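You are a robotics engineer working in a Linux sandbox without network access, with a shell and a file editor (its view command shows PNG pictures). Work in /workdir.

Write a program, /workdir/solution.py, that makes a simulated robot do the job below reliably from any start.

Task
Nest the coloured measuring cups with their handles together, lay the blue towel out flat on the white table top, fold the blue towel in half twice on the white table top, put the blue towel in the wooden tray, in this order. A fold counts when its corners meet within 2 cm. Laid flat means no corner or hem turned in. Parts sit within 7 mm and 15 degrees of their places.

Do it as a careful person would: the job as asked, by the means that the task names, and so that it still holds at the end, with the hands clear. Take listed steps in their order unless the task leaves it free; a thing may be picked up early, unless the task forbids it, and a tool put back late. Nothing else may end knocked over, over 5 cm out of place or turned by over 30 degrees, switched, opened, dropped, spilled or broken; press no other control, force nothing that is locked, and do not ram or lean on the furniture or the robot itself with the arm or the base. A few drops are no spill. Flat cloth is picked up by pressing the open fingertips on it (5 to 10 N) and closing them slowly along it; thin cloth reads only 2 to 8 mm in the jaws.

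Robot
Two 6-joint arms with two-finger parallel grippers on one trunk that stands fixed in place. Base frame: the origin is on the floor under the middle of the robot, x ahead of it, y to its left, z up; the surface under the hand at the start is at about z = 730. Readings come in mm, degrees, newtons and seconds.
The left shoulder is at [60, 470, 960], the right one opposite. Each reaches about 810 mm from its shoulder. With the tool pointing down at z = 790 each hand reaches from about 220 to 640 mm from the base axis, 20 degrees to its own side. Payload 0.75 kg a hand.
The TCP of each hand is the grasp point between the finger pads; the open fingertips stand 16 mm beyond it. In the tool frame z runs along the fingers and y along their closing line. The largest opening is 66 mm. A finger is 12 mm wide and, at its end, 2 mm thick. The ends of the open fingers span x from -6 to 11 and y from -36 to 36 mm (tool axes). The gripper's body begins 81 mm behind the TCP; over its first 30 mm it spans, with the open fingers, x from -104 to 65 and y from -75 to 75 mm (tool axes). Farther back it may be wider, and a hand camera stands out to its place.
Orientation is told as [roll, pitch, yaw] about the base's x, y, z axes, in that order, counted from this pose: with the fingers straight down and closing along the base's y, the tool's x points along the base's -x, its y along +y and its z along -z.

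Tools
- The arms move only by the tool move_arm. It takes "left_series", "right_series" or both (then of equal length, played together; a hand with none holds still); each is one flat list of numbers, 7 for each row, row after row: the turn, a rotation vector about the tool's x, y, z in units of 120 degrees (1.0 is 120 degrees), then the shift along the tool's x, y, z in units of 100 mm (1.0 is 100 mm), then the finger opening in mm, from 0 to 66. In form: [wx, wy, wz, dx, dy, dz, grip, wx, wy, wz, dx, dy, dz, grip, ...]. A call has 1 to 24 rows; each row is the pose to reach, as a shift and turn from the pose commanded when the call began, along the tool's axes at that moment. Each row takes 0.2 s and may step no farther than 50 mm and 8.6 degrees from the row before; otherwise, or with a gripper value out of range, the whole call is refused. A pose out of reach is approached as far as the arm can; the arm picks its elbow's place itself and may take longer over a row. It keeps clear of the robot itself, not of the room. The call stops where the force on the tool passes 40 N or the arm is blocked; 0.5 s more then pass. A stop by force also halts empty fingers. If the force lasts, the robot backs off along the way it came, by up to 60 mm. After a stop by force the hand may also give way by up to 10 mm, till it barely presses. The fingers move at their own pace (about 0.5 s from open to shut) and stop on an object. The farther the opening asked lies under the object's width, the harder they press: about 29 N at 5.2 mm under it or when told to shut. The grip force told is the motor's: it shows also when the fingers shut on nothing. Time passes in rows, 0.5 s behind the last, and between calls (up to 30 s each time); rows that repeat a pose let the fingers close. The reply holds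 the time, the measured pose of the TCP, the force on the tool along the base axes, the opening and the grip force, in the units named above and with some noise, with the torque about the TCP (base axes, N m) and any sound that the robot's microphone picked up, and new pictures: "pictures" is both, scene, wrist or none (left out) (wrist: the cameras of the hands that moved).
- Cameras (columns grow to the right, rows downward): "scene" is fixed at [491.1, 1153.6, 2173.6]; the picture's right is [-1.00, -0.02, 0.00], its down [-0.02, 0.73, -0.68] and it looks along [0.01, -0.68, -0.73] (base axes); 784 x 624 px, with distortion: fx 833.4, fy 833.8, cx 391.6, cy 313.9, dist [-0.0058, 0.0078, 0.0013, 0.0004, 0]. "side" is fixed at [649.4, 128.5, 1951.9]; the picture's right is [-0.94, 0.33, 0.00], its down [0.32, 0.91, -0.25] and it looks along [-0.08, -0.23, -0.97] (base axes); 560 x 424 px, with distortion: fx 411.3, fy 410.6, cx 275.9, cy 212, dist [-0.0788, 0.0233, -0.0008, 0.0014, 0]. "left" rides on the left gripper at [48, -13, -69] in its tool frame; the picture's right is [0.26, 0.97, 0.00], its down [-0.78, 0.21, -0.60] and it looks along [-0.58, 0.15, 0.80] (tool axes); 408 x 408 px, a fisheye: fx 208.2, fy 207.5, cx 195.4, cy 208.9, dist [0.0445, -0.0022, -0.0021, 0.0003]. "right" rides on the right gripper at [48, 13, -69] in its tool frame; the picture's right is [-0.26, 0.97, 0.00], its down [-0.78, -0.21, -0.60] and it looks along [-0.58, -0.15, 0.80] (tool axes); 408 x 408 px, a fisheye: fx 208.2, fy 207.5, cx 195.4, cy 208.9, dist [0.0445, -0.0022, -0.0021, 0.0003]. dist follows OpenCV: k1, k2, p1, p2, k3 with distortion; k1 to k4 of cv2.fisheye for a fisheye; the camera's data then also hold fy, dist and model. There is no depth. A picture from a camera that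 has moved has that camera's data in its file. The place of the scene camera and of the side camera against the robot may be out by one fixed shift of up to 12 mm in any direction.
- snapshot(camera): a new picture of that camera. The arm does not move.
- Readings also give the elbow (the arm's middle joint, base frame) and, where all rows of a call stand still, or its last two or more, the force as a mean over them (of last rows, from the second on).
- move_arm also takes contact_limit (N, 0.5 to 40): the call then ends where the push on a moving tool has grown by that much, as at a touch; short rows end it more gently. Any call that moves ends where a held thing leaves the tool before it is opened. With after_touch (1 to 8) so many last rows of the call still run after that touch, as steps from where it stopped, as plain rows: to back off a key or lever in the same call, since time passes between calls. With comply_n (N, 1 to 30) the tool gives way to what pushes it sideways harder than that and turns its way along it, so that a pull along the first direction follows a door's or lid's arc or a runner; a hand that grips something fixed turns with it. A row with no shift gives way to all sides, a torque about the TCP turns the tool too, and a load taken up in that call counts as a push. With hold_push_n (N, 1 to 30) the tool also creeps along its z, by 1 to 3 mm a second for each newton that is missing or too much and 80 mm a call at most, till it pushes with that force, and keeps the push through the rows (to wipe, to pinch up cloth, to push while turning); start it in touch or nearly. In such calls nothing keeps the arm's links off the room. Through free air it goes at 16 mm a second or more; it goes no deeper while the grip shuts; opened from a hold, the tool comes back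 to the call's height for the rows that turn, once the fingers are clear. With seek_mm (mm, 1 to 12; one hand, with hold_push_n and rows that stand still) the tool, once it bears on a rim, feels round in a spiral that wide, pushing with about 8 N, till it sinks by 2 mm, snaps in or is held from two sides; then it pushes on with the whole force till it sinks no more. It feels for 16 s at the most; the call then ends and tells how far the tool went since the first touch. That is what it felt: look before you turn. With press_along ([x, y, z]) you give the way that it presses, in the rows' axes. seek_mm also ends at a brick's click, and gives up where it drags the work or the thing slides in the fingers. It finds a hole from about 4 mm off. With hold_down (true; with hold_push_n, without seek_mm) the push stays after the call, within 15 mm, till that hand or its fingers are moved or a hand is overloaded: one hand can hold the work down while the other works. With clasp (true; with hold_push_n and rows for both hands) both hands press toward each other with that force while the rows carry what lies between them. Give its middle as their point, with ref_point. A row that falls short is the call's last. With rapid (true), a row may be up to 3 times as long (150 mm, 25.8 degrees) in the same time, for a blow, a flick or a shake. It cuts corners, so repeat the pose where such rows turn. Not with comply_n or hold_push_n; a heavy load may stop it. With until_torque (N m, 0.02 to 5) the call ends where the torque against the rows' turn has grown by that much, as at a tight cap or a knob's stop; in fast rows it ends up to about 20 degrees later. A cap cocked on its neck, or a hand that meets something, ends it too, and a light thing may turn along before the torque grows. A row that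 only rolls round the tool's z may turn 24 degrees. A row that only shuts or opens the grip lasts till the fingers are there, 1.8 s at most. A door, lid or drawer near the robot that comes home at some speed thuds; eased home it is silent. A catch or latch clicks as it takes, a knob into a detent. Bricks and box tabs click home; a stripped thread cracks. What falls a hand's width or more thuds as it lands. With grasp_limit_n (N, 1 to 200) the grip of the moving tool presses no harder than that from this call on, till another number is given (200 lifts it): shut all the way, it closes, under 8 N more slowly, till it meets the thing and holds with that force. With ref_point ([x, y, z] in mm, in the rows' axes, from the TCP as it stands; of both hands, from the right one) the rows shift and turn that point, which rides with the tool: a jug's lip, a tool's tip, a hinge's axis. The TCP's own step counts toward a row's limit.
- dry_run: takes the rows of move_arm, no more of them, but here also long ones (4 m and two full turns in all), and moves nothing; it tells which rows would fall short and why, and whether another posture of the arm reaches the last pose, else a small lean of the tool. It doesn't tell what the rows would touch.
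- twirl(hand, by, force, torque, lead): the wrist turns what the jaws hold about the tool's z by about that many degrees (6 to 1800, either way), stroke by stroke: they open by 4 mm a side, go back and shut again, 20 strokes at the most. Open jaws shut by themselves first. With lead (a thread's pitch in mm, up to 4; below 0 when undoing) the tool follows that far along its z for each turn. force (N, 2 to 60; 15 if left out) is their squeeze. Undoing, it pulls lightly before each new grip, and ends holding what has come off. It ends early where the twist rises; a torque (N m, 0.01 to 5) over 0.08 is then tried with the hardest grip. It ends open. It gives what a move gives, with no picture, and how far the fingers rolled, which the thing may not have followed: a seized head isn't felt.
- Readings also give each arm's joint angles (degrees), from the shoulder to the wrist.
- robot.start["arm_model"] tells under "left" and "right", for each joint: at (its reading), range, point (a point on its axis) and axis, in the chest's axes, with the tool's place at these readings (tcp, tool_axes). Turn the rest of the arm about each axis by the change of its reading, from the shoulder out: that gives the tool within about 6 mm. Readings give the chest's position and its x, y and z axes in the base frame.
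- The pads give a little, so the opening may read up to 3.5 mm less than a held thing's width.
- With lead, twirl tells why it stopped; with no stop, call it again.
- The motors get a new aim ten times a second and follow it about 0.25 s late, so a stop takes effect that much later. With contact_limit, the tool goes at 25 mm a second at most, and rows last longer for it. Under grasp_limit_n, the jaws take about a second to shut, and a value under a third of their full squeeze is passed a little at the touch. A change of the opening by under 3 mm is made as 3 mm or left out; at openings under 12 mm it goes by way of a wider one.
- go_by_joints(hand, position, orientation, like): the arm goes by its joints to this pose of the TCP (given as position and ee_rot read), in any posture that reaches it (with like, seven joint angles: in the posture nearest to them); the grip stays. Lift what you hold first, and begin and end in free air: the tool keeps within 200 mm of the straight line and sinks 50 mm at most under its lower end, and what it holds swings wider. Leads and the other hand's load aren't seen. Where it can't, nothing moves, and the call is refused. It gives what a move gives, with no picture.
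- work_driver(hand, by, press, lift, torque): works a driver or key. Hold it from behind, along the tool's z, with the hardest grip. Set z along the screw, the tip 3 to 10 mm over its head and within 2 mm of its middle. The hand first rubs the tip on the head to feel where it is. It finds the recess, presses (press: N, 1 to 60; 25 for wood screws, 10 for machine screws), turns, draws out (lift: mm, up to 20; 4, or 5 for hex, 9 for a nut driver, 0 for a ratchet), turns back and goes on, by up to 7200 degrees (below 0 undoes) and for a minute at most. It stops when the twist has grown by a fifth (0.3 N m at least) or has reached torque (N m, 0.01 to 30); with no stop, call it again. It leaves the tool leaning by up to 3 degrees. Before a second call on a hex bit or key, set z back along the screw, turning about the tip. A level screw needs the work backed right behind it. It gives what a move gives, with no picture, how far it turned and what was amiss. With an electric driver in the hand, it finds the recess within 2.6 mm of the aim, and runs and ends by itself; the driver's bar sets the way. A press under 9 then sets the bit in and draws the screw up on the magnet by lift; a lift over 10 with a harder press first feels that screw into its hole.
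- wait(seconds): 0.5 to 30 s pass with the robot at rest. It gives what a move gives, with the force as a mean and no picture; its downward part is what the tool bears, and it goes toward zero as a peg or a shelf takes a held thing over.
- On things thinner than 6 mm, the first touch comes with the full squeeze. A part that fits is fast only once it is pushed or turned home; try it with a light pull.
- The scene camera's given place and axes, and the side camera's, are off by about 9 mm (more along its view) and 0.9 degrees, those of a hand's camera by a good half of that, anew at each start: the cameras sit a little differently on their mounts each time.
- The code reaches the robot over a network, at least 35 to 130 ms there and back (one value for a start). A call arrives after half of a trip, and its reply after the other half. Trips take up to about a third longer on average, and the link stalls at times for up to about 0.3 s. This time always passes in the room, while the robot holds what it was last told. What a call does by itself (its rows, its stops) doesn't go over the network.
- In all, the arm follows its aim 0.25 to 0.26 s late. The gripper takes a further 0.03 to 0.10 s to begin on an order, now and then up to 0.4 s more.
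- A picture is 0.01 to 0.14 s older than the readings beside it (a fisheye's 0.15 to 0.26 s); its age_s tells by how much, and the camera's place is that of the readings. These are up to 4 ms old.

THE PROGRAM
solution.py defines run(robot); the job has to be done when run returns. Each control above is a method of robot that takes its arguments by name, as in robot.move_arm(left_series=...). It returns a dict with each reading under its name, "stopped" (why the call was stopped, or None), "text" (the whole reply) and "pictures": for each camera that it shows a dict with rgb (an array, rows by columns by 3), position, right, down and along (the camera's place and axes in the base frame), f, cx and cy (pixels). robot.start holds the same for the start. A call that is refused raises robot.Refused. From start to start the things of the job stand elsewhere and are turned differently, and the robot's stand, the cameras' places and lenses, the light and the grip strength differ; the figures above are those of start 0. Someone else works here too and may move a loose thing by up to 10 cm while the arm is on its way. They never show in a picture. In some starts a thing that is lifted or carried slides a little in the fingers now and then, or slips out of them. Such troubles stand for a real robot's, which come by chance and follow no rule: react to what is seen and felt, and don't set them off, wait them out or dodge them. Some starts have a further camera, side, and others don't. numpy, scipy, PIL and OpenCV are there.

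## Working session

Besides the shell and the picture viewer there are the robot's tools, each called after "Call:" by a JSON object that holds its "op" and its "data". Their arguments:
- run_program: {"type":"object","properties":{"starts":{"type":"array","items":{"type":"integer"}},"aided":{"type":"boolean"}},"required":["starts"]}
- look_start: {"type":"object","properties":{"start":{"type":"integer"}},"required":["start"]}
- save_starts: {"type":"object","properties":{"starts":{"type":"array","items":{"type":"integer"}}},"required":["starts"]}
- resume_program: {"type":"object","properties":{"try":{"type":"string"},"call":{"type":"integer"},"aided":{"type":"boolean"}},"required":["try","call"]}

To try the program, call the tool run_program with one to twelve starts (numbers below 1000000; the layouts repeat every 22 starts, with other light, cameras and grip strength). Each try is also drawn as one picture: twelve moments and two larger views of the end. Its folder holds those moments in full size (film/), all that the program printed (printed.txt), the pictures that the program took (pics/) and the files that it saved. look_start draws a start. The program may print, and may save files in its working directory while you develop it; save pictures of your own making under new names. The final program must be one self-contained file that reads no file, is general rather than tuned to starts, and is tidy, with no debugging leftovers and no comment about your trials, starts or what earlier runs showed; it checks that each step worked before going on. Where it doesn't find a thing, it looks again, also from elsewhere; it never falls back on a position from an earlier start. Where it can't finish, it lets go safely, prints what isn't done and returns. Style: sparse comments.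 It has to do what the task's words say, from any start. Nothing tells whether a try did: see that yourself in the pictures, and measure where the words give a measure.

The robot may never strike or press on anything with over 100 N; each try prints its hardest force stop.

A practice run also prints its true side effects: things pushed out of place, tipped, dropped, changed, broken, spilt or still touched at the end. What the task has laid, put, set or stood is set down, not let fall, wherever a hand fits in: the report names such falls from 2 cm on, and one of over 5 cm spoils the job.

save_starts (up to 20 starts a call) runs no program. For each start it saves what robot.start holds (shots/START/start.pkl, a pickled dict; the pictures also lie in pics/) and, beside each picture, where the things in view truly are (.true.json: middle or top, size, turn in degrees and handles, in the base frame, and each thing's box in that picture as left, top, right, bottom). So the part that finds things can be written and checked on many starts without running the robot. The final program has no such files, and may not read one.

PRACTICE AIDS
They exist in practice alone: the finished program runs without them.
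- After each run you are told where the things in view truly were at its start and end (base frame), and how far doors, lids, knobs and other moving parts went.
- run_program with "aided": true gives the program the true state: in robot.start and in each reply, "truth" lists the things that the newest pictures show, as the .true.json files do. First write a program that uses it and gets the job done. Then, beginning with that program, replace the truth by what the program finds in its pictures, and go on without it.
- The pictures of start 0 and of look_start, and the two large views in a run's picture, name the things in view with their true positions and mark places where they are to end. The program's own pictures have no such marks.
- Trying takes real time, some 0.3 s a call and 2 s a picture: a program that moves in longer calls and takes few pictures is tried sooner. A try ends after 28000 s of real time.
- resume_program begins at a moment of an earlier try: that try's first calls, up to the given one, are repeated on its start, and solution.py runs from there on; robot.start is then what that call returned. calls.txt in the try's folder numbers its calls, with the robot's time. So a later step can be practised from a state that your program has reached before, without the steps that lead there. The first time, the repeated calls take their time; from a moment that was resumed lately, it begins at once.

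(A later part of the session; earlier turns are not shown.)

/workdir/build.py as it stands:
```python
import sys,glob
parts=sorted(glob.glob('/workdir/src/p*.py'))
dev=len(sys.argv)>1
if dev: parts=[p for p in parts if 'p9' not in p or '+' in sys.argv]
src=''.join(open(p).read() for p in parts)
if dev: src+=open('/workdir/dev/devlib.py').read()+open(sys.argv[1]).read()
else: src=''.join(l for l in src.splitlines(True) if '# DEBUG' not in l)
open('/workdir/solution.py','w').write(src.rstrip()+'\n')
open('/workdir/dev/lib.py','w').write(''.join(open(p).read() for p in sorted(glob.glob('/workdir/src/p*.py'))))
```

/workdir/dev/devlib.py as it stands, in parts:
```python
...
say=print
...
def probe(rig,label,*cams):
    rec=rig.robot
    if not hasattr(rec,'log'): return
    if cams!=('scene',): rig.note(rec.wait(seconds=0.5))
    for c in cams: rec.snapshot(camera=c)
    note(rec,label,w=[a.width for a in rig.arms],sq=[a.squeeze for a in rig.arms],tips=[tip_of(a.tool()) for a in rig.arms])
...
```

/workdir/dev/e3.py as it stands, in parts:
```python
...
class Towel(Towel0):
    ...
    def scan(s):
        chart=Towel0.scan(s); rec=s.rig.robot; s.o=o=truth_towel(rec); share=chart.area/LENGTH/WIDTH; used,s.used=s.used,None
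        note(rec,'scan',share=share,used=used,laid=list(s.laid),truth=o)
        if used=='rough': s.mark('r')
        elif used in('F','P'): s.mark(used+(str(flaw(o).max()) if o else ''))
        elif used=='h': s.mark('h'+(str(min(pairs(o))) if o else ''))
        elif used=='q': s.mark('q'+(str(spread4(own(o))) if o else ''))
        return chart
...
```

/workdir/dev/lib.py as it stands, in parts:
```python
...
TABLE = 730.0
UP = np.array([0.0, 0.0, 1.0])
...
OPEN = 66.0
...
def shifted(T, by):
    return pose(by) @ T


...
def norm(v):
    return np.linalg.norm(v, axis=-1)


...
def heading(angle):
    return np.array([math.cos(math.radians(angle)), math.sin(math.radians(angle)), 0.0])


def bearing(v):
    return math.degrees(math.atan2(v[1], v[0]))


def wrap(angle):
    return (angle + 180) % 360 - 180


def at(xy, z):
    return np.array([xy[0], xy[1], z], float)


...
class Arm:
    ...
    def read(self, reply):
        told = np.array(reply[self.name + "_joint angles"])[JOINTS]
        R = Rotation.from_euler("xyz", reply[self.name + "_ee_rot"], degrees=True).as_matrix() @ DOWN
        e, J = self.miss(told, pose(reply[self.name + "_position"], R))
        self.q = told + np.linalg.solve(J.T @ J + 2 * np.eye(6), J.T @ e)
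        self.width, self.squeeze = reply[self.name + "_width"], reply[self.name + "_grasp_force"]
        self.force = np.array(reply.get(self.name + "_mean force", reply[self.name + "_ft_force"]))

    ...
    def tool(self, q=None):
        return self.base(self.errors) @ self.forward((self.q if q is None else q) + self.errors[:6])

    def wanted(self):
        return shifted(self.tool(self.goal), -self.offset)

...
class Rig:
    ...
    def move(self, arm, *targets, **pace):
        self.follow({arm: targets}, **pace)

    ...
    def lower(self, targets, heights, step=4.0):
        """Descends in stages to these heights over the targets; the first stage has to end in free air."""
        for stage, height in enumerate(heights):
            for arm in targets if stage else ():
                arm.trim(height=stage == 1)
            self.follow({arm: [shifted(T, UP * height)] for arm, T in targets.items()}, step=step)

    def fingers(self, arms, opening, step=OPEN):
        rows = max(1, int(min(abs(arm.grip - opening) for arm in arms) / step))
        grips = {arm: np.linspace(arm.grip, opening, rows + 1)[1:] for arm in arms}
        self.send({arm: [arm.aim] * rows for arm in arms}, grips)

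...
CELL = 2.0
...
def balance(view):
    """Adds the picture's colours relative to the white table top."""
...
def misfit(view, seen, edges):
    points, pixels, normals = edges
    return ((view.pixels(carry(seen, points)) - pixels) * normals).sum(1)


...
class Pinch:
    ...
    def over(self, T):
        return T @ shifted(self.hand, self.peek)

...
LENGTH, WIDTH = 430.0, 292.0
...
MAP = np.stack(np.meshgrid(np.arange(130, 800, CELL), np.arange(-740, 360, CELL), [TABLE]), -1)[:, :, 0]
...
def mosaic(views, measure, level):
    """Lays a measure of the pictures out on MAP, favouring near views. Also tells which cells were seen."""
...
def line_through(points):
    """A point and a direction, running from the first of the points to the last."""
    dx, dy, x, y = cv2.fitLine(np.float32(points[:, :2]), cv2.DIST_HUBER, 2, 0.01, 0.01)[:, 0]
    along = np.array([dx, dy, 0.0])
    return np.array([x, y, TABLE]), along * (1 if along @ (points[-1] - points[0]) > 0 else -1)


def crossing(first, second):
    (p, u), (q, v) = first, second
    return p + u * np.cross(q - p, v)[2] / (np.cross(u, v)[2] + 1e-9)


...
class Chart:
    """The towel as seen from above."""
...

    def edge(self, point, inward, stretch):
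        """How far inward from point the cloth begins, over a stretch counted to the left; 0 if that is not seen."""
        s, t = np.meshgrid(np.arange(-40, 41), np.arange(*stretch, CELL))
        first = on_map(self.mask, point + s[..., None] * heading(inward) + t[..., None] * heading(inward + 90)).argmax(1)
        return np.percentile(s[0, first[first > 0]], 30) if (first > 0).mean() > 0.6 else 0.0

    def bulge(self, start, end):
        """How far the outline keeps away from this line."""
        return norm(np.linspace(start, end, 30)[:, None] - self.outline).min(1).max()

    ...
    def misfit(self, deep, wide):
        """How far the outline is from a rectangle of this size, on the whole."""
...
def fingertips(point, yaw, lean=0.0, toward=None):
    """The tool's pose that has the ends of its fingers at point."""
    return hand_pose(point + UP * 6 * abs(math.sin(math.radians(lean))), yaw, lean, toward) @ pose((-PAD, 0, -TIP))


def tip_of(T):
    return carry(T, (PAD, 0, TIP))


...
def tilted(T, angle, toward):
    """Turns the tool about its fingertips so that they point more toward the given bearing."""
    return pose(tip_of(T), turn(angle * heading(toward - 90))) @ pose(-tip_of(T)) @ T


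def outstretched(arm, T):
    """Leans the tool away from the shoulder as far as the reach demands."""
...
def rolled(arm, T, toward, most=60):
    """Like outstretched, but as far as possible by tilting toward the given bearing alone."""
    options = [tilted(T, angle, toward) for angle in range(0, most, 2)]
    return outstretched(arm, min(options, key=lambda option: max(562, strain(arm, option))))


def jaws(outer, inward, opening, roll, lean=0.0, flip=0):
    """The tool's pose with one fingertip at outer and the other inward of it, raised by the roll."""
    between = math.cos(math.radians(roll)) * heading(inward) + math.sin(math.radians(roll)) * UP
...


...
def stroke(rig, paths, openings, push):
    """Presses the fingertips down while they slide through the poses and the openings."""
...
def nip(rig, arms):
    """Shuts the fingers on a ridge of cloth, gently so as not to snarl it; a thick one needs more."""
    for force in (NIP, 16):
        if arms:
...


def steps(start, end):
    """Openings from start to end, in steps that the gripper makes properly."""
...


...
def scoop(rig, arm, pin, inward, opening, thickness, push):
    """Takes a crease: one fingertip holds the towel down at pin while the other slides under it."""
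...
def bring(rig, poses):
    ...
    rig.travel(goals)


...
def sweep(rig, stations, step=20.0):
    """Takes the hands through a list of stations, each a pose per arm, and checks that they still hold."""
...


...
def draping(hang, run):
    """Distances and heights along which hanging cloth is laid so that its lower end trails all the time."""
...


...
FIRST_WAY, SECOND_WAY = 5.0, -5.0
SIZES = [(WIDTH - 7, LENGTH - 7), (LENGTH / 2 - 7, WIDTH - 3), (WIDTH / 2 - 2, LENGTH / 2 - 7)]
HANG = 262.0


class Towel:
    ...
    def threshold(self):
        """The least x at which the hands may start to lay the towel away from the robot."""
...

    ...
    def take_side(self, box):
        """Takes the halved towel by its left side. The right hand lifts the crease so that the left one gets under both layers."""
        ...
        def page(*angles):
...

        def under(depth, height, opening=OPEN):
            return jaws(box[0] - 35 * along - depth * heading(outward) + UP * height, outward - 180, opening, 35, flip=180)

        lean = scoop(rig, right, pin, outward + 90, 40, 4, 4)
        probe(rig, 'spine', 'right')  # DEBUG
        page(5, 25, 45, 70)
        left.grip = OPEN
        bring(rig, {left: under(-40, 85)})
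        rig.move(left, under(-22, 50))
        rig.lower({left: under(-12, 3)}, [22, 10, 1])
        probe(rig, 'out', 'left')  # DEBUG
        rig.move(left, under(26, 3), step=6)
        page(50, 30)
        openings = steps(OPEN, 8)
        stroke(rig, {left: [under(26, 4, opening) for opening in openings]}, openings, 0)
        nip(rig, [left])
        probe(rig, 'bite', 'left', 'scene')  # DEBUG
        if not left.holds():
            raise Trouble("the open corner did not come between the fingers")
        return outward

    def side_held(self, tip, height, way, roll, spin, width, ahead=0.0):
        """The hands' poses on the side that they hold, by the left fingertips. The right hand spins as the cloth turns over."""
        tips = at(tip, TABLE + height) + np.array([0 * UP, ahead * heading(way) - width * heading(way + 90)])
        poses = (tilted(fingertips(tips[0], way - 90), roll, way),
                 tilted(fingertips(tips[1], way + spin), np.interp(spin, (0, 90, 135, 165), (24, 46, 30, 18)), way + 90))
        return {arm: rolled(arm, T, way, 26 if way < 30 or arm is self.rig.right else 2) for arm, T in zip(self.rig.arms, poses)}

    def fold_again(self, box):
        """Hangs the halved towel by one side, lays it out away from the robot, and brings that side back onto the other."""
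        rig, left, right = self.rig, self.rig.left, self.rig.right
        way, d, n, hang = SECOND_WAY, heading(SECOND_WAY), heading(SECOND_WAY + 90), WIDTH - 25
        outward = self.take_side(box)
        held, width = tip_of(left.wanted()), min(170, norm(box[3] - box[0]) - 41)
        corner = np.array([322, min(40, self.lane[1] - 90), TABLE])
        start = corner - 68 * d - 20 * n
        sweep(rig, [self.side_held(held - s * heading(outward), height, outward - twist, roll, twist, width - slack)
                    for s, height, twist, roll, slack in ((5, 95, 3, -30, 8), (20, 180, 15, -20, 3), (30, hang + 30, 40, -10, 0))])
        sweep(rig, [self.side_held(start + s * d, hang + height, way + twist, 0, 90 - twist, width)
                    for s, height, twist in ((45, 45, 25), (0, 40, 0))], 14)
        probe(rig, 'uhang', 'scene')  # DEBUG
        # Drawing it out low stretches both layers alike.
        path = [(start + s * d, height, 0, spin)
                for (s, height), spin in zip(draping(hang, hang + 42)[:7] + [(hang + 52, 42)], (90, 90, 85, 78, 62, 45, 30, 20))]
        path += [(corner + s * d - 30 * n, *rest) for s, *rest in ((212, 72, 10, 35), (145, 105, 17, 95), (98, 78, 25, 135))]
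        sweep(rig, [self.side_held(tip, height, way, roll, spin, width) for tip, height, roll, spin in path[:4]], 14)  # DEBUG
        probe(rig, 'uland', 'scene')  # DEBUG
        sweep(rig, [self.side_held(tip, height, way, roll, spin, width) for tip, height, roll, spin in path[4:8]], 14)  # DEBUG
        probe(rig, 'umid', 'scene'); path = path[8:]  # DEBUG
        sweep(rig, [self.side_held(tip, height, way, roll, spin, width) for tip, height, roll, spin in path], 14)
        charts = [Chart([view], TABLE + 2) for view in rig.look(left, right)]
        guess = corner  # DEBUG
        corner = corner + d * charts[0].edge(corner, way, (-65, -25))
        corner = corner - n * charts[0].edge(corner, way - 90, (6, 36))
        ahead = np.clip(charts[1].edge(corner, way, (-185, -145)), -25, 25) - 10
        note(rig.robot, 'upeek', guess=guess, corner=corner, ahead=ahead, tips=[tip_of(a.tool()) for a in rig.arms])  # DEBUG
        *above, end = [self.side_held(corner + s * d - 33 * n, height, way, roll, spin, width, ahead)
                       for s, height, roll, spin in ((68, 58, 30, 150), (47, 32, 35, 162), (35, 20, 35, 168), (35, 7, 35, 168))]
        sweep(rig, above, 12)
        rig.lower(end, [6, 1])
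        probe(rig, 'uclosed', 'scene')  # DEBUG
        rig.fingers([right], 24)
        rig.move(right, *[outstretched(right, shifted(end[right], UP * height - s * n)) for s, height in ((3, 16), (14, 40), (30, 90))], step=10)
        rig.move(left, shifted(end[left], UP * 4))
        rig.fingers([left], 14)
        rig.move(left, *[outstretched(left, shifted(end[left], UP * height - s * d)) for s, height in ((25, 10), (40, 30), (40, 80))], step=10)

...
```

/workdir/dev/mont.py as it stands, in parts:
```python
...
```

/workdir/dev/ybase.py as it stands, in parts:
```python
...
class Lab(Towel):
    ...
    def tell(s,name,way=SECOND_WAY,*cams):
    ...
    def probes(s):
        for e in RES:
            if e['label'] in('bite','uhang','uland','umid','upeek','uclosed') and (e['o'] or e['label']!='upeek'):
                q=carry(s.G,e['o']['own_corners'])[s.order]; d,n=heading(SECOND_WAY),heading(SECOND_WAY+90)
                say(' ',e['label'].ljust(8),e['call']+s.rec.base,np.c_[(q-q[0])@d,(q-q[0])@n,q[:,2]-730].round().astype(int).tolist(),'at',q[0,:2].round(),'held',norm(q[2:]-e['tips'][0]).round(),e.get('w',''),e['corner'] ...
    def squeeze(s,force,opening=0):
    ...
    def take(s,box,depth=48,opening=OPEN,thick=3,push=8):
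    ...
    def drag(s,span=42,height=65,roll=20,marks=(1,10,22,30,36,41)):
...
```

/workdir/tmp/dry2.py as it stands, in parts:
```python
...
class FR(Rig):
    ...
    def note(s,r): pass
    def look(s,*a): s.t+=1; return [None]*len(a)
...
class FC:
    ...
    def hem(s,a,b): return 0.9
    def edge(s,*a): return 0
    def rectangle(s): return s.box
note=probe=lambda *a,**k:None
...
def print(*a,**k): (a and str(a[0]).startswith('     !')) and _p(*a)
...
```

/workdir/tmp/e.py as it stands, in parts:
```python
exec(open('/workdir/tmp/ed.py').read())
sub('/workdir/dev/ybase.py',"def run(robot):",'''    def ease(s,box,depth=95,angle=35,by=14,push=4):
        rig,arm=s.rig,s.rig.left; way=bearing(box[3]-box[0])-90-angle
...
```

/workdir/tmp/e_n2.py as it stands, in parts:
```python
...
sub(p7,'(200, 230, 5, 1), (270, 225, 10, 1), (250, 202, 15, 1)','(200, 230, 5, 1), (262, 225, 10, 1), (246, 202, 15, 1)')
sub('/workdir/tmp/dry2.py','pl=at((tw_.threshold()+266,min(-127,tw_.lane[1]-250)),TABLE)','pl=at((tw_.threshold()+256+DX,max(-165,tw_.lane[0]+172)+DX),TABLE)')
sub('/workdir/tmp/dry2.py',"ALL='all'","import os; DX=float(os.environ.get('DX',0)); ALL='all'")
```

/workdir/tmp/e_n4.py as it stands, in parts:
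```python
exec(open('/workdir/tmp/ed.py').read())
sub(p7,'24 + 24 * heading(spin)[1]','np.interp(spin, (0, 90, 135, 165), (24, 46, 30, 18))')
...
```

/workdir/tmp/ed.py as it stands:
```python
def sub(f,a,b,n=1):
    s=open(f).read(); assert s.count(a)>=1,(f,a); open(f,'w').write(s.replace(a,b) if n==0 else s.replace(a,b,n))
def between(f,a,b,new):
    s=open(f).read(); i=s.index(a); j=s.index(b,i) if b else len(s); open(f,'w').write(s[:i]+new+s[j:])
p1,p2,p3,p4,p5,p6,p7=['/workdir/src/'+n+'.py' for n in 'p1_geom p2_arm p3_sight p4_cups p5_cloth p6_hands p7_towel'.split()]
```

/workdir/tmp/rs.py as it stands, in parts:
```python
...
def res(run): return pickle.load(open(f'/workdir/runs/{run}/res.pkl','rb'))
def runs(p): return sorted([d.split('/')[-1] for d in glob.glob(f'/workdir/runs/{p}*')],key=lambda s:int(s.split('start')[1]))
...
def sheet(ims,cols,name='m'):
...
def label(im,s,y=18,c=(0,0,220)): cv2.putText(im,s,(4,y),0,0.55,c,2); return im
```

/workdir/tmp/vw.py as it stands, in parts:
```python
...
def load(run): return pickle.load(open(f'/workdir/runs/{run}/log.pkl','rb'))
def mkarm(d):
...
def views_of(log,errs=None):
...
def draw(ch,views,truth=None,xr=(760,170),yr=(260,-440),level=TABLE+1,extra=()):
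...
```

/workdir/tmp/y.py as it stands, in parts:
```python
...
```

View /workdir/tmp/m.png

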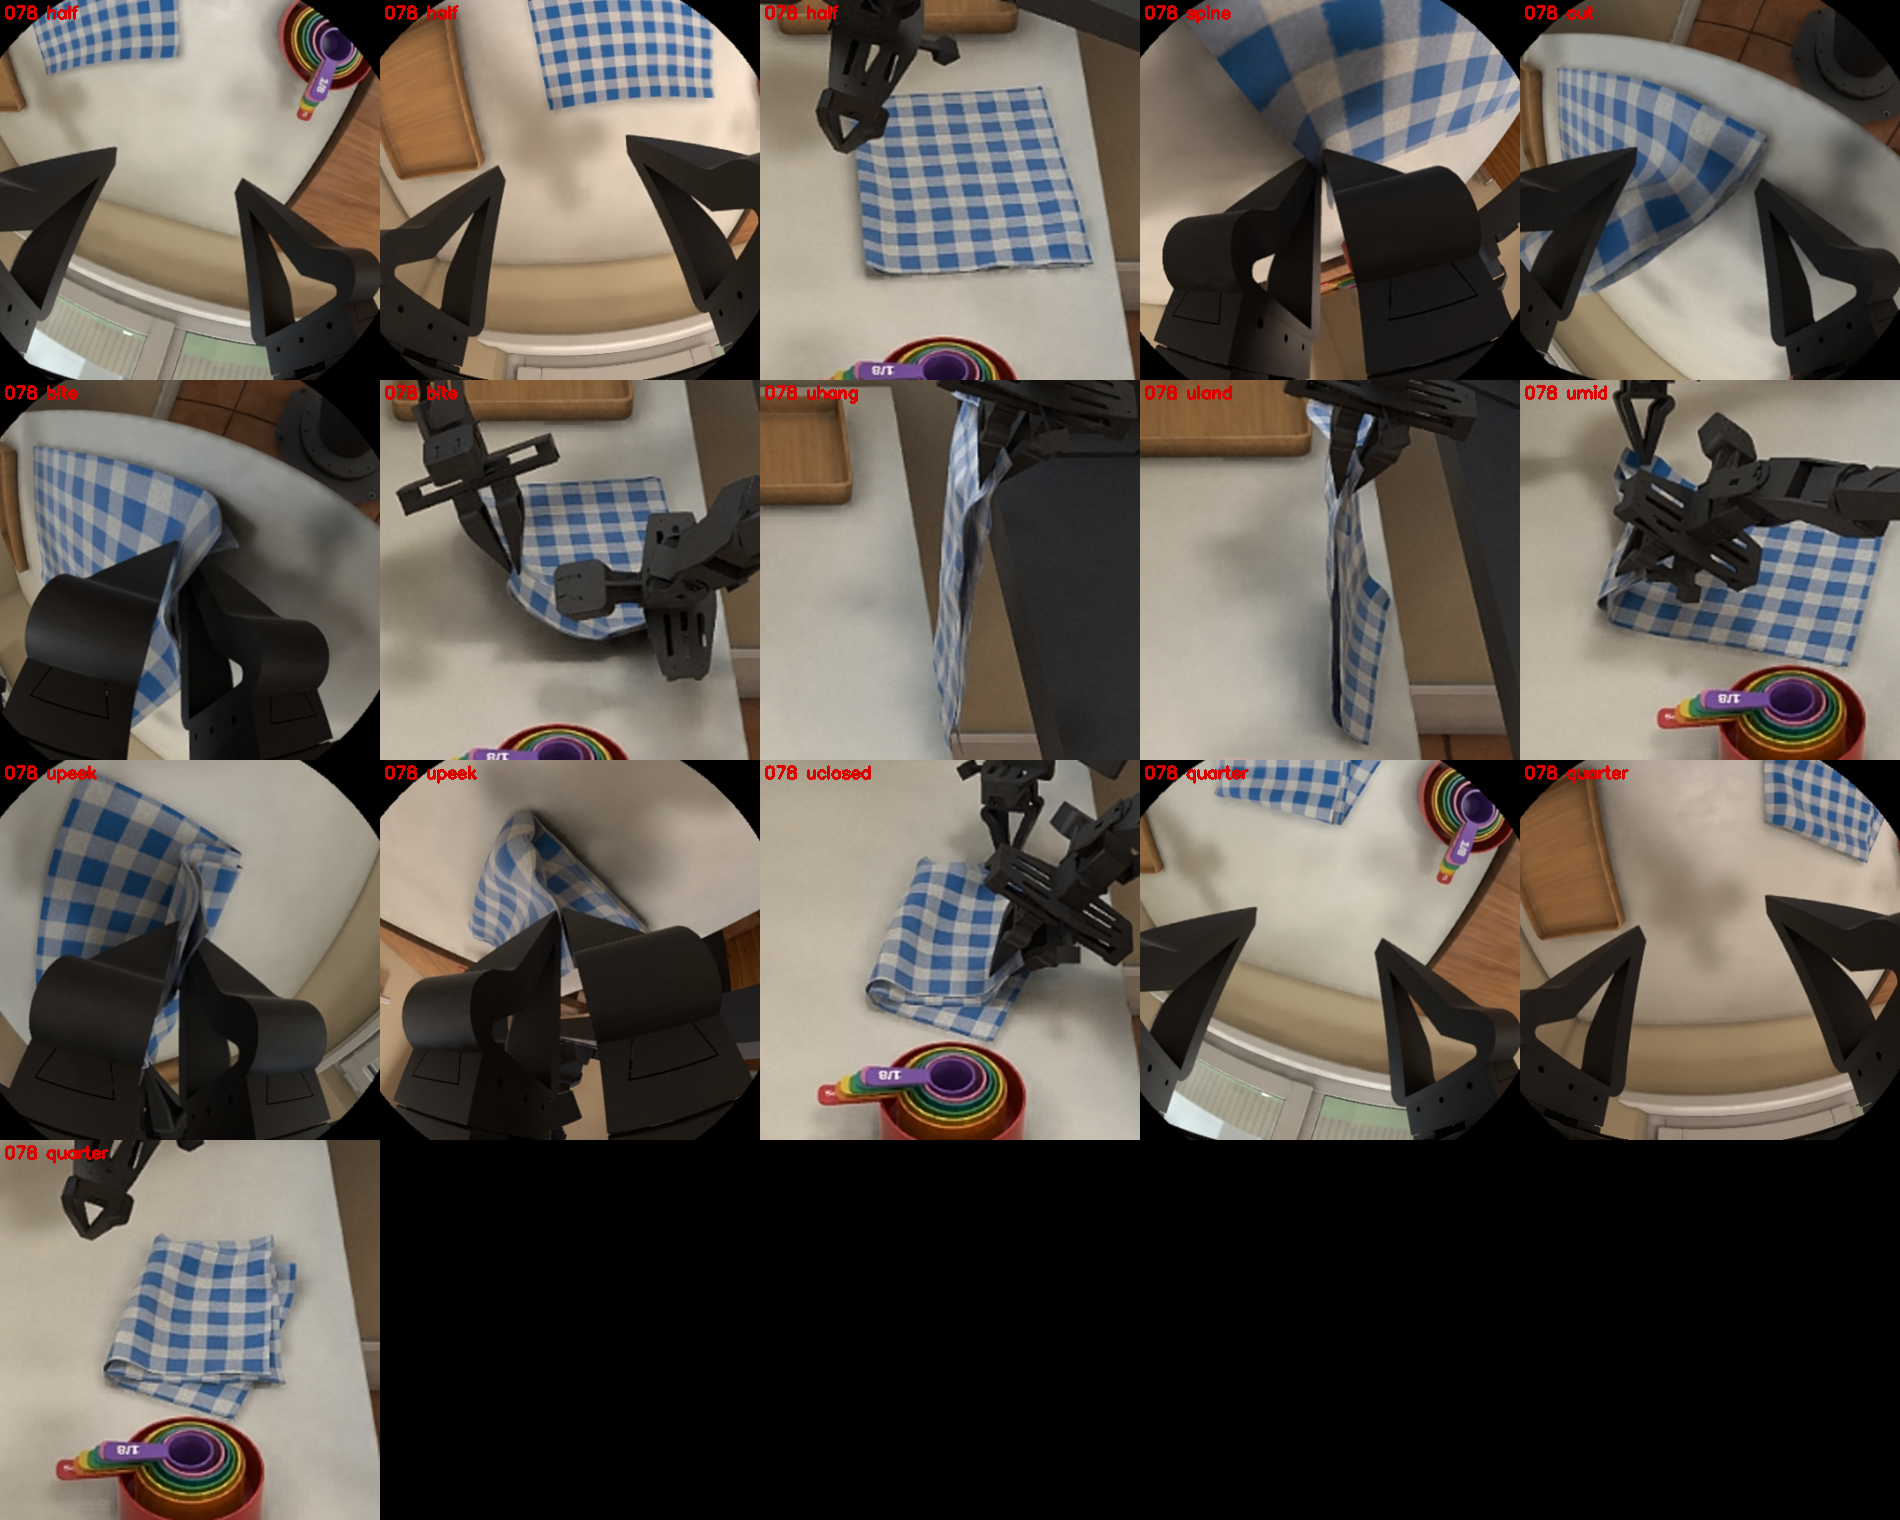

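```bash
cd /workdir; awk '$1>=565 && $1<=594' runs/078_start79/calls.txt | cut -c1-90; grep -h -A0 "bite\|uhang" runs/07[567]_start79/printed.txt | cut -c1-150; grep -n "path = \[" -A2 src_074/p7_towel.py | cut -c1-200
```

```text
565 815.5 s snapshot
566 815.7 s snapshot
567 818.9 s move_arm
568 820.0 s move_arm
569 821.4 s move_arm
570 822.5 s move_arm
571 823.5 s move_arm
572 826.2 s move_arm
573 827.7 s move_arm
574 828.8 s wait
575 828.8 s snapshot
576 832.4 s move_arm
577 834.6 s move_arm
578 835.5 s move_arm
579 837.5 s move_arm
580 838.9 s move_arm
581 840.1 s move_arm
582 841.1 s wait
583 841.2 s snapshot
584 843.1 s move_arm
585 845.3 s move_arm
586 849.2 s move_arm
587 850.6 s move_arm
588 851.6 s wait
589 851.7 s snapshot
590 851.7 s snapshot
591 856.0 s move_arm
592 860.2 s move_arm
593 860.3 s snapshot
594 863.1 s move_arm
  bite     588 [[0, 0, 2], [-2, 1, 1], [-117, 262, 27], [-112, 261, 34]] at [ 593. -248.] held [49. 54.] [2.6, 2.2] 
  uhang    591 [[0, 0, 46], [-10, -6, 41], [-11, 12, 332], [-10, 13, 337]] at [264.  43.] held [47. 50.] [2.6, 2.2] 
--
  uhang    591 [[0, 0, 49], [-24, -7, 43], [-18, 11, 335], [-15, 11, 341]] at [257.  36.] held [47. 50.] [2.6, 2.2] 
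527:        path = [(start + s * d, height, 10) for s, height in draping(hang, hang + 35)[:6]]
528-        path += [(corner + s * d - 30 * n, height, roll) for s, height, roll in ((145, 105, 17), (98, 78, 25), (72, 62, 25))]
529-        sweep(rig, [self.side_held(tip, height, way, roll, width) for tip, height, roll in path[:4]], 14)  # DEBUG
--
571:        path = [held(pin, 12, first)] + [held(p + span * way, 65, bearing(way)) for p, way in zip(curve, unit(np.gradient(curve, axis=0)))]
572-        landing = [held(b + (span + s) * heading(last), height, last, roll)
573-                   for s, height, roll in ((11, 40, 17), (23, 16, 14), (31, 26, 14), (41, 50, 7), (43, 105, 0))]
```

```bash
cd /workdir; cat tmp/vw.py | head -40; cat > tmp/pk.py <<'EOF'
exec(open('/workdir/tmp/rs.py').read())
ims=[]
for r in sys.argv[1:]:
    r=runs(r)[0]; log=load(r)
    for e in res(r):
        if e['label']!='upeek': continue
        for j in range(e['call']-2,e['call']+1):
            n,k,x=log[j]
            if n!='snapshot' or k['camera'] not in('left','right'): continue
            v=view_of(log,j); ch=Chart([v],TABLE+2)
            im=np.dstack([mosaic([v],lambda v:v.image[...,c],TABLE+2)[0] for c in (2,1,0)]); im=np.uint8((im/np.percentile(im,99)*255).clip(0,255)).copy()
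            px=lambda p:tuple(np.round((p[:2]-MAP[0,0,:2])/CELL).astype(int).tolist())
            for p in ch.outline: cv2.circle(im,px(p),0,(0,255,0))
            for c in ch.corners: cv2.circle(im,px(c.apex),2,(0,0,255)); say(r,k['camera'],c.apex[:2].round(),round(wrap(c.inward)),round(c.angle),round(c.blunt),c.square)
            ims.append(cv2.resize(im[240:440,40:240],(600,600),interpolation=cv2.INTER_NEAREST))
sheet(ims,3)
EOF
grep -n "^def " tmp/vw.py tmp/rs.py
```

```text
import sys
exec(open('/workdir/dev/lib.py').read()); exec(open('/workdir/dev/devlib.py').read())
sys.path.insert(0,'/workdir/dev')
from mont import mont
def load(run): return pickle.load(open(f'/workdir/runs/{run}/log.pkl','rb'))
def mkarm(d):
    a=Arm.__new__(Arm); a.offset=np.zeros(3); a.__dict__.update(d); return a
def views_of(log,errs=None):
    out=[]
    for j,(n,k,r) in enumerate(log):
        if n=='snapshot' and k['camera'] in('left','right') and r.get('arms'):
            i=['left','right'].index(k['camera']); a=mkarm(r['arms'][i])
            if errs: a.errors,a.mount=errs[i]['errors'],errs[i]['mount']
            v=View(r['pictures'][k['camera']]); v.arm,v.q=a,a.q.copy(); v.pose=a.camera(v.q); v.j=j; v.opening=a.width; v.truth=things(r); out.append(v)
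    return out
def draw(ch,views,truth=None,xr=(760,170),yr=(260,-440),level=TABLE+1,extra=()):
    im=np.stack([mosaic(views,lambda v:np.ascontiguousarray(v.image[...,c]),level)[0] for c in (2,1,0)],-1)
    xs=np.arange(xr[0],xr[1],-1.); ys=np.arange(yr[0],yr[1],-1.)
    P=np.stack([*np.meshgrid(xs,ys,indexing='ij'),np.zeros((len(xs),len(ys)))],-1)
    im=np.ascontiguousarray(np.uint8((on_map(np.float32(im),P)*190).clip(0,255)))
    px=lambda p:(int(round(yr[0]-p[1])),int(round(xr[0]-p[0])))
    if ch.found:
        cv2.polylines(im,[np.array([px(p) for p in ch.outline])],True,(0,160,0),1)
        for c in ch.corners:
            cv2.line(im,px(c.tip),px(c.tip+40*heading(c.inward)),(0,0,255) if c.square else (0,200,255),2); cv2.putText(im,f'{c.angle:.0f}/{c.blunt:.0f}',px(c.tip),0,0.55,(0,0,0),2)
    if truth is not None:
        for i,p in enumerate(truth): cv2.circle(im,px(p),4,(255,0,255),1); cv2.putText(im,str(i),px(p+[14,14,0]),0,0.6,(255,0,255),2)
    for p in extra: cv2.circle(im,px(p),5,(0,255,255),-1)
    return im
def tcorn(v,G):
    for o in v.truth:
        if 'towel' in o['name']: return carry(G,o['own_corners'])
tmp/vw.py:5:def load(run): return pickle.load(open(f'/workdir/runs/{run}/log.pkl','rb'))
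tmp/vw.py:6:def mkarm(d):
tmp/vw.py:8:def views_of(log,errs=None):
tmp/vw.py:16:def draw(ch,views,truth=None,xr=(760,170),yr=(260,-440),level=TABLE+1,extra=()):
tmp/vw.py:30:def tcorn(v,G):
tmp/rs.py:3:def res(run): return pickle.load(open(f'/workdir/runs/{run}/res.pkl','rb'))
tmp/rs.py:4:def runs(p): return sorted([d.split('/')[-1] for d in glob.glob(f'/workdir/runs/{p}*')],key=lambda s:int(s.split('start')[1]))
tmp/rs.py:5:def pic(log,call,cam):
tmp/rs.py:9:def crop(p,centre,half,size):
tmp/rs.py:12:def sheet(ims,cols,name='m'):
tmp/rs.py:16:def label(im,s,y=18,c=(0,0,220)): cv2.putText(im,s,(4,y),0,0.55,c,2); return im
```

```bash
cd /workdir; cat > tmp/pk.py <<'EOF'
exec(open('/workdir/tmp/rs.py').read())
ims=[]
for r in [x for a in sys.argv[1:] for x in runs(a)]:
    log=load(r); V=views_of(log)
    for e in res(r):
        if e['label']!='upeek': continue
        for v in V:
            if not e['call']-2<=v.j<=e['call']: continue
            v=balance(v); ch=Chart([v],TABLE+2)
            for c in ch.corners: say(r,v.arm.name,c.apex[:2].round(),round(wrap(c.inward)),round(c.angle),round(c.blunt),c.square)
            ims.append(label(draw(ch,[v],xr=(560,200),yr=(140,-260),level=TABLE+2),r))
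sheet(ims,4)
EOF
python3 tmp/pk.py 078_ 076_ 077_
```

```text
078_start79 left [510.  21.] -149 101 5 True
076_start79 left [500.  19.] -132 87 7 True
076_start79 right [492.  44.] -147 118 4 False
076_start79 right [330.   2.] -37 92 5 True
```

View /workdir/tmp/m.png

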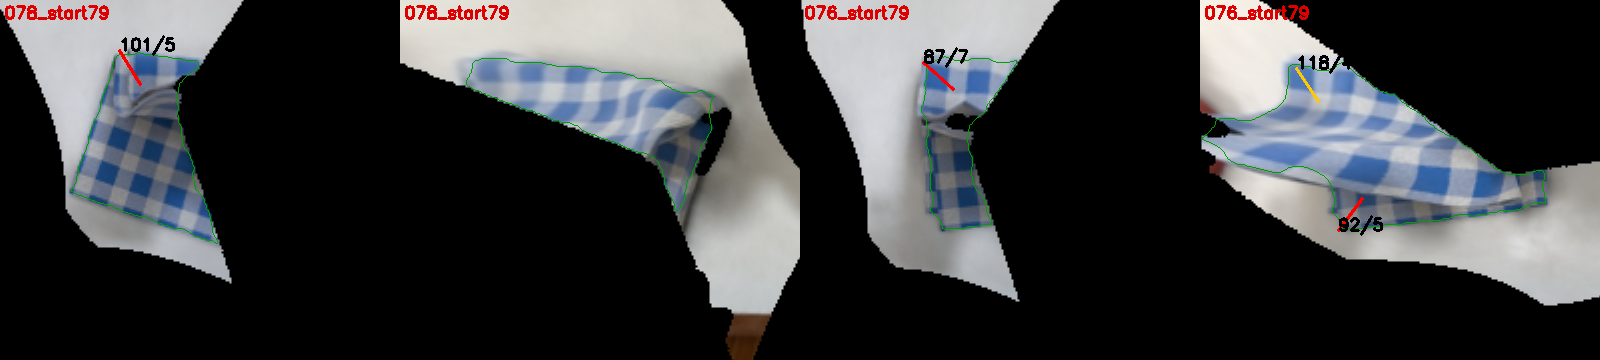

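```bash
cd /workdir; cat > tmp/e_n5.py <<'EOF'
exec(open('/workdir/tmp/ed.py').read())
between(p5,'    def edge(self, point, inward, stretch):','    def bulge(','''    def near_left(self, way):
        """The nearest corner on the left of a cloth that runs about the given way, and how it truly runs."""
        points = np.roll(self.outline, -(self.outline @ heading(way + 135)).argmax(), 0)
        side, end = line_through(points[-36:-5]), line_through(points[6:50])
        return crossing(side, end), bearing(np.cross(UP, end[1]) - 0.5 * side[1])

''')
between(p7,'        def under(depth, height, opening=OPEN):','        probe(rig, \'bite\'','''        def under(depth, height, opening=OPEN):
            return jaws(box[0] - BITE2[0] * along - depth * heading(outward) + UP * height, outward - 180, opening, BITE2[1], flip=180)

        if not hasattr(self, 'lean'):  # DEBUG
          lean = scoop(rig, right, pin, outward + 90, 40, 4, 4)
          page(5, 25, 45, 70)
        else: lean = self.lean  # DEBUG
        if BITE2[4]: page(BITE2[4])  # DEBUG
        left.grip = OPEN
        bring(rig, {left: under(-40, 85)})
        rig.move(left, under(-22, 50))
        rig.lower({left: under(-12, 3)}, [22, 10, 1])
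        probe(rig, 'out', 'left')  # DEBUG
        rig.move(left, under(BITE2[2], 3), step=6)
        page(*BITE2[3])
        probe(rig, 'in', 'left')  # DEBUG
        openings = steps(OPEN, 8)
        stroke(rig, {left: [under(BITE2[2], 4, opening) for opening in openings]}, openings, 0)
        nip(rig, [left])
''')
sub(p7,'HANG = 262.0','HANG = 262.0\nBITE2 = [35, 35, 26, (50, 30), 0]')
between(p7,'    def side_held(','        rig.fingers([right], 24)','''    def side_held(self, tip, height, way, roll, spin, width, ahead=0.0):
        """The hands' poses on the side that they hold, by the left fingertips. The right hand spins as the cloth turns over."""
        left, right = self.rig.arms
        tips = at(tip, TABLE + height) + np.array([0 * UP, ahead * heading(way) - width * heading(way + 90)])
        aside = np.interp(spin, (0, 90, 135, 165), (24, 46, 30, 18))
        return {left: outstretched(left, tilted(fingertips(tips[0], way - 90), roll, way)),
                right: rolled(right, tilted(fingertips(tips[1], way + spin), aside, way + 90), way, 26)}

    def fold_again(self, box):
        """Hangs the halved towel by one side, lays it out away from the robot, and brings that side back onto the other."""
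        rig, left, right = self.rig, self.rig.left, self.rig.right
        way, d, n, hang = SECOND_WAY, heading(SECOND_WAY), heading(SECOND_WAY + 90), WIDTH - 25
        outward = self.take_side(box)
        held, width = tip_of(left.wanted()), min(170, norm(box[3] - box[0]) - 6 - BITE2[0])
        start = np.array([self.threshold() + 22, min(10, self.lane[1] - 120), TABLE])
        sweep(rig, [self.side_held(held - s * heading(outward), height, outward - twist, roll, twist, width - slack)
                    for s, height, twist, roll, slack in ((5, 95, 3, -30, 8), (20, 180, 15, -20, 3), (30, hang + 30, 40, -10, 0))])
        sweep(rig, [self.side_held(start + s * d, hang + height, way + twist, 0, 90 - twist, width)
                    for s, height, twist in ((45, 45, 25), (0, 40, 0))], 14)
        probe(rig, 'uhang', 'scene')  # DEBUG
        path = draping(hang, hang + 45)[:6] + [(203, 113), (170, 97)]
        sweep(rig, [self.side_held(start + s * d, height, way, 0, spin, width)
                    for (s, height), spin in zip(path, (90, 90, 85, 78, 65, 55, 85, 115))], 14)
        chart, corner = Chart(rig.look(left), TABLE + 2), start + 50 * d + 33 * n
        guess = corner  # DEBUG
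        if chart.found:
            seen, run = chart.near_left(way)
            if norm(seen - corner) < 75 and abs(run - way) < 25:
                corner, way, d, n = seen, run, heading(run), heading(run + 90)
        note(rig.robot, 'upeek', guess=guess, corner=corner, way=way, tips=[tip_of(a.tool()) for a in rig.arms])  # DEBUG
        probe(rig, 'umid', 'scene')  # DEBUG
        *above, end = [self.side_held(corner + (s + 42) * d - (BITE2[0] + 2) * n, height, way, roll, spin, width, -17 * roll / 35)
                       for s, height, roll, spin in ((50, 72, 17, 138), (27, 52, 30, 152), (10, 32, 35, 162), (0, 20, 35, 168), (0, 7, 35, 168))]
        sweep(rig, above, 12)
        rig.lower(end, [6, 1])
        probe(rig, 'uclosed', 'scene')  # DEBUG
''')
sub('/workdir/tmp/dry2.py','    def edge(s,*a): return 0','    found=False')
sub('/workdir/dev/ybase.py',"in('bite',","in('in','bite',")
sub('/workdir/dev/ybase.py',"e['corner'][:2].round() if 'corner' in e else '')","(e['corner'][:2].round(),round(e['way'])) if 'corner' in e else '')")
sub('/workdir/dev/ybase.py',"if e['label'] in('in','bite','uhang','uland','umid','upeek','uclosed') and (e['o'] or e['label']!='upeek'):","if e['label']=='upeek': say('  peek',e['guess'][:2].round(),e['corner'][:2].round(),round(e['way']))\n            if e['label'] in('in','bite','uhang','uland','umid','uclosed') and e['o']:")
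EOF
python3 tmp/e_n5.py; python3 build.py dev/e3.py + && DX=5 python3 tmp/dry2.py fold2 | grep -v == | head -8
mk(){ cat > tmp/q/$1.todo <<EOF
# 078_start79 576
box=np.array([[267,-36,730],[293,-324,730],[509,-306,730],[482,-21,730.]]); T.lean=27; BITE2[:]=$2
try: T.fold_again(box)
finally: T.probes()
ch=T.scan(); T.tell('quarter'); box=ch.rectangle(); say(box[:,:2].round().tolist(),ch.misfit(*SIZES[2]))
EOF
}
mk 24 "[42,35,24,(50,30),82]"; mk 25 "[35,45,20,(50,30),0]"; python3 - <<'EOF'
exec(open('/workdir/tmp/vw.py').read())
log=load('078_start79'); print(len(log))
for i in (39,40,41,42,43): 
    a=mkarm(log[i][2]['arms'][1]); print(i,log[i][0],tip_of(a.wanted()).round(),a.wanted()[:3,2].round(2))
EOF
python3 build.py dev/ybase.py
```

```text
   fold2:64
   apart {'tray': 30, 'fold2': 18} cups {}
     ! fold2 left tip [299.  -5. 789.] wrist [175.   9. 963.] q [ 76.  41.  88. -49.  49.  15.] step 1 touch False
   fold2:64
   apart {'tray': 31, 'fold2': 18} cups {}
   fold2:64
   apart {'tray': 35, 'fold2': 18} cups {}
   fold2:64
87
39 move_arm [467. -42. 736.] [-0.2  0.4 -0.9]
40 move_arm [467. -42. 736.] [-0.2  0.4 -0.9]
41 wait [467. -42. 736.] [-0.2  0.4 -0.9]
42 snapshot [467. -42. 736.] [-0.2  0.4 -0.9]
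43 move_arm [ 393. -104.  868.] [-0.4  0.4 -0.8]
```

```bash
cd /workdir; cat > tmp/e_n6.py <<'EOF'
exec(open('/workdir/tmp/ed.py').read())
sub(p7,'np.array([self.threshold() + 22, min(10, self.lane[1] - 120), TABLE])','np.array([262, min(10, self.lane[1] - 120), TABLE])')
sub(p7,'''        rig.move(left, *[outstretched(left, shifted(end[left], UP * height - s * d)) for s, height in ((25, 10), (40, 30), (40, 80))], step=10)''',
'''        rig.move(left, *[tilted(shifted(end[left], UP * height - s * d), -roll, way)
                         for s, height, roll in ((25, 10, 3), (40, 30, 15), (40, 80, 25))], step=10)''')
EOF
python3 tmp/e_n6.py; python3 build.py dev/e3.py + && DX=5 python3 tmp/dry2.py fold2 | grep -v == | head -8; python3 build.py dev/ybase.py
```

```text
   fold2:64
   apart {'tray': 30, 'fold2': 18} cups {}
   fold2:64
   apart {'tray': 31, 'fold2': 18} cups {}
   fold2:64
   apart {'tray': 35, 'fold2': 18} cups {}
   fold2:64
   apart {'tray': 35, 'fold2': 18} cups {}
```

Call:
{"op": "resume_program", "data": {"try": "078_start79", "call": 576, "aided": true}}

```text
start 79: the program ran to its end; ended at 895 s after 43 calls; force stops 0; side effects: none; picture: runs/079_start79/film.png
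truly, at the start (base frame, mm): plastic measure middle [592.0, 70.0, 753.0], turned -2.0 degrees; plastic measure middle [699.0, -116.0, 753.0], turned 9.0 degrees; plastic measure middle [354.0, 179.0, 753.0], turned 149.0 degrees; plastic measure middle [392.0, -23.0, 752.0], turned 179.0 degrees; plastic measure middle [676.0, 208.0, 752.0], turned -34.0 degrees; plastic measure middle [356.0, -131.0, 752.0], turned -90.0 degrees; plastic measure middle [278.0, 30.0, 751.0], turned -97.0 degrees; blue towel middle [505.0, -273.0, 758.0], its own corners [[544.0, -275.0, 731.0], [477.0, -399.0, 731.0], [553.0, -315.0, 731.0], [487.0, -143.0, 731.0]], 18% lying open; white table top top [595.0, -240.0, 730.0], turned 90.0 degrees; wooden tray top [458.0, -545.0, 736.0], turned -89.0 degrees; wooden tray middle [458.0, -545.0, 745.0], turned -89.0 degrees
truly, at the end (base frame, mm): plastic measure middle [436.0, 179.0, 753.0], turned 1.0 degrees; plastic measure middle [437.0, 176.0, 757.0], turned 2.0 degrees; plastic measure middle [436.0, 174.0, 761.0], turned 1.0 degrees; plastic measure middle [435.0, 176.0, 764.0], turned 2.0 degrees; plastic measure middle [434.0, 175.0, 768.0], turned 1.0 degrees; plastic measure middle [435.0, 176.0, 771.0], turned -2.0 degrees; plastic measure middle [437.0, 178.0, 775.0], turned 1.0 degrees; blue towel middle [365.0, -87.0, 734.0], its own corners [[305.0, 14.0, 738.0], [297.0, 13.0, 733.0], [305.0, 27.0, 734.0], [316.0, 27.0, 731.0]], 27% lying open; white table top top [595.0, -240.0, 730.0], turned 90.0 degrees; wooden tray top [458.0, -545.0, 736.0], turned -89.0 degrees; wooden tray middle [458.0, -545.0, 745.0], turned -89.0 degrees
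  in       588 [[0, 0, 3], [-2, -1, 5], [-45, 282, 35], [-49, 284, 22]] at [ 296. -324.] held [59. 62.] [65.9, 2.6] 
  bite     593 [[0, 0, 3], [-2, 0, 5], [-44, 281, 37], [-43, 288, 19]] at [ 296. -323.] held [50. 45.] [2.6, 2.6] 
  uhang    596 [[0, 0, 42], [-16, 5, 42], [-3, 10, 338], [9, 9, 333]] at [260.  23.] held [49. 45.] [2.6, 2.6] 
  peek [315.  25.] [296.  15.] -1
  umid     601 [[0, 0, 1], [-11, -3, 3], [119, 11, 127], [130, 9, 123]] at [307.  18.] held [48. 44.] [2.6, 2.6] 
  uclosed  605 [[0, 0, 1], [-11, -2, 4], [-6, -20, 35], [10, -15, 36]] at [317.  20.] held [49. 44.] [3.0, 2.6] 
quarter  619  24 [[0, 0, 1], [-11, -1, 4], [-18, -15, 3], [-10, -14, 8]] at [317.  23.] [65.5, 65.9] top 749.0
[[305.0, 23.0], [281.0, -195.0], [425.0, -209.0], [454.0, 4.0]] 10.623456533213698
clock 5780 5939
```

Call:
{"op": "resume_program", "data": {"try": "078_start79", "call": 576, "aided": true}}

```text
start 79: the program ran to its end; ended at 894 s after 42 calls; force stops 0; side effects: none; picture: runs/080_start79/film.png
truly, at the start (base frame, mm): plastic measure middle [592.0, 70.0, 753.0], turned -2.0 degrees; plastic measure middle [699.0, -116.0, 753.0], turned 9.0 degrees; plastic measure middle [354.0, 179.0, 753.0], turned 149.0 degrees; plastic measure middle [392.0, -23.0, 752.0], turned 179.0 degrees; plastic measure middle [676.0, 208.0, 752.0], turned -34.0 degrees; plastic measure middle [356.0, -131.0, 752.0], turned -90.0 degrees; plastic measure middle [278.0, 30.0, 751.0], turned -97.0 degrees; blue towel middle [505.0, -273.0, 758.0], its own corners [[544.0, -275.0, 731.0], [477.0, -399.0, 731.0], [553.0, -315.0, 731.0], [487.0, -143.0, 731.0]], 18% lying open; white table top top [595.0, -240.0, 730.0], turned 90.0 degrees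; wooden tray top [458.0, -545.0, 736.0], turned -89.0 degrees; wooden tray middle [458.0, -545.0, 745.0], turned -89.0 degrees
truly, at the end (base frame, mm): plastic measure middle [436.0, 179.0, 753.0], turned 1.0 degrees; plastic measure middle [437.0, 176.0, 757.0], turned 2.0 degrees; plastic measure middle [436.0, 174.0, 761.0], turned 1.0 degrees; plastic measure middle [435.0, 176.0, 764.0], turned 2.0 degrees; plastic measure middle [434.0, 175.0, 768.0], turned 1.0 degrees; plastic measure middle [435.0, 176.0, 771.0], turned -2.0 degrees; plastic measure middle [437.0, 178.0, 775.0], turned 1.0 degrees; blue towel middle [362.0, -95.0, 733.0], its own corners [[304.0, 9.0, 737.0], [297.0, 11.0, 734.0], [296.0, 14.0, 732.0], [306.0, 15.0, 731.0]], 27% lying open; white table top top [595.0, -240.0, 730.0], turned 90.0 degrees; wooden tray top [458.0, -545.0, 736.0], turned -89.0 degrees; wooden tray middle [458.0, -545.0, 745.0], turned -89.0 degrees
  in       587 [[0, 0, 3], [-2, -1, 5], [-51, 286, 22], [-47, 288, 16]] at [ 296. -324.] held [55. 55.] [65.9, 2.6] 
  bite     592 [[0, 0, 3], [-2, 0, 5], [-52, 287, 23], [-49, 286, 17]] at [ 296. -323.] held [44. 39.] [2.6, 2.6] 
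  uhang    595 [[0, 0, 39], [-8, 2, 37], [3, 18, 333], [10, 16, 328]] at [255.  13.] held [43. 38.] [2.6, 2.6] 
  peek [315.  25.] [290.   9.] 0
  umid     600 [[0, 0, 1], [-11, -2, 4], [125, 18, 122], [130, 14, 120]] at [301.  10.] held [44. 39.] [2.6, 2.6] 
  uclosed  604 [[0, 0, 1], [-10, -2, 4], [5, -9, 30], [11, -10, 29]] at [306.  11.] held [44. 39.] [2.6, 2.6] 
quarter  618  11 [[0, 0, 1], [-10, -2, 2], [-9, -5, 4], [-2, -6, 7]] at [307.  11.] [65.9, 65.9] top 744.0
[[297.0, 9.0], [280.0, -206.0], [417.0, -218.0], [452.0, -2.0]] 11.98811249094365
clock 6017 6180
```

```bash
cd /workdir; mk(){ cat > tmp/q/$1.todo <<EOF
# 080_start79 618
box=np.array([[297,9,730],[280,-206,730],[417,-218,730],[452,-2,730.]]); T.take(box,$2); T.drag($3)
EOF
}
mk 26 "30,52" "marks=(1,30,41)"; mk 27 "38,60" "roll=5,marks=(1,30,41)"; python3 tmp/y.py 080_start79 cols=6 size=320
```

```text
(no output)
```

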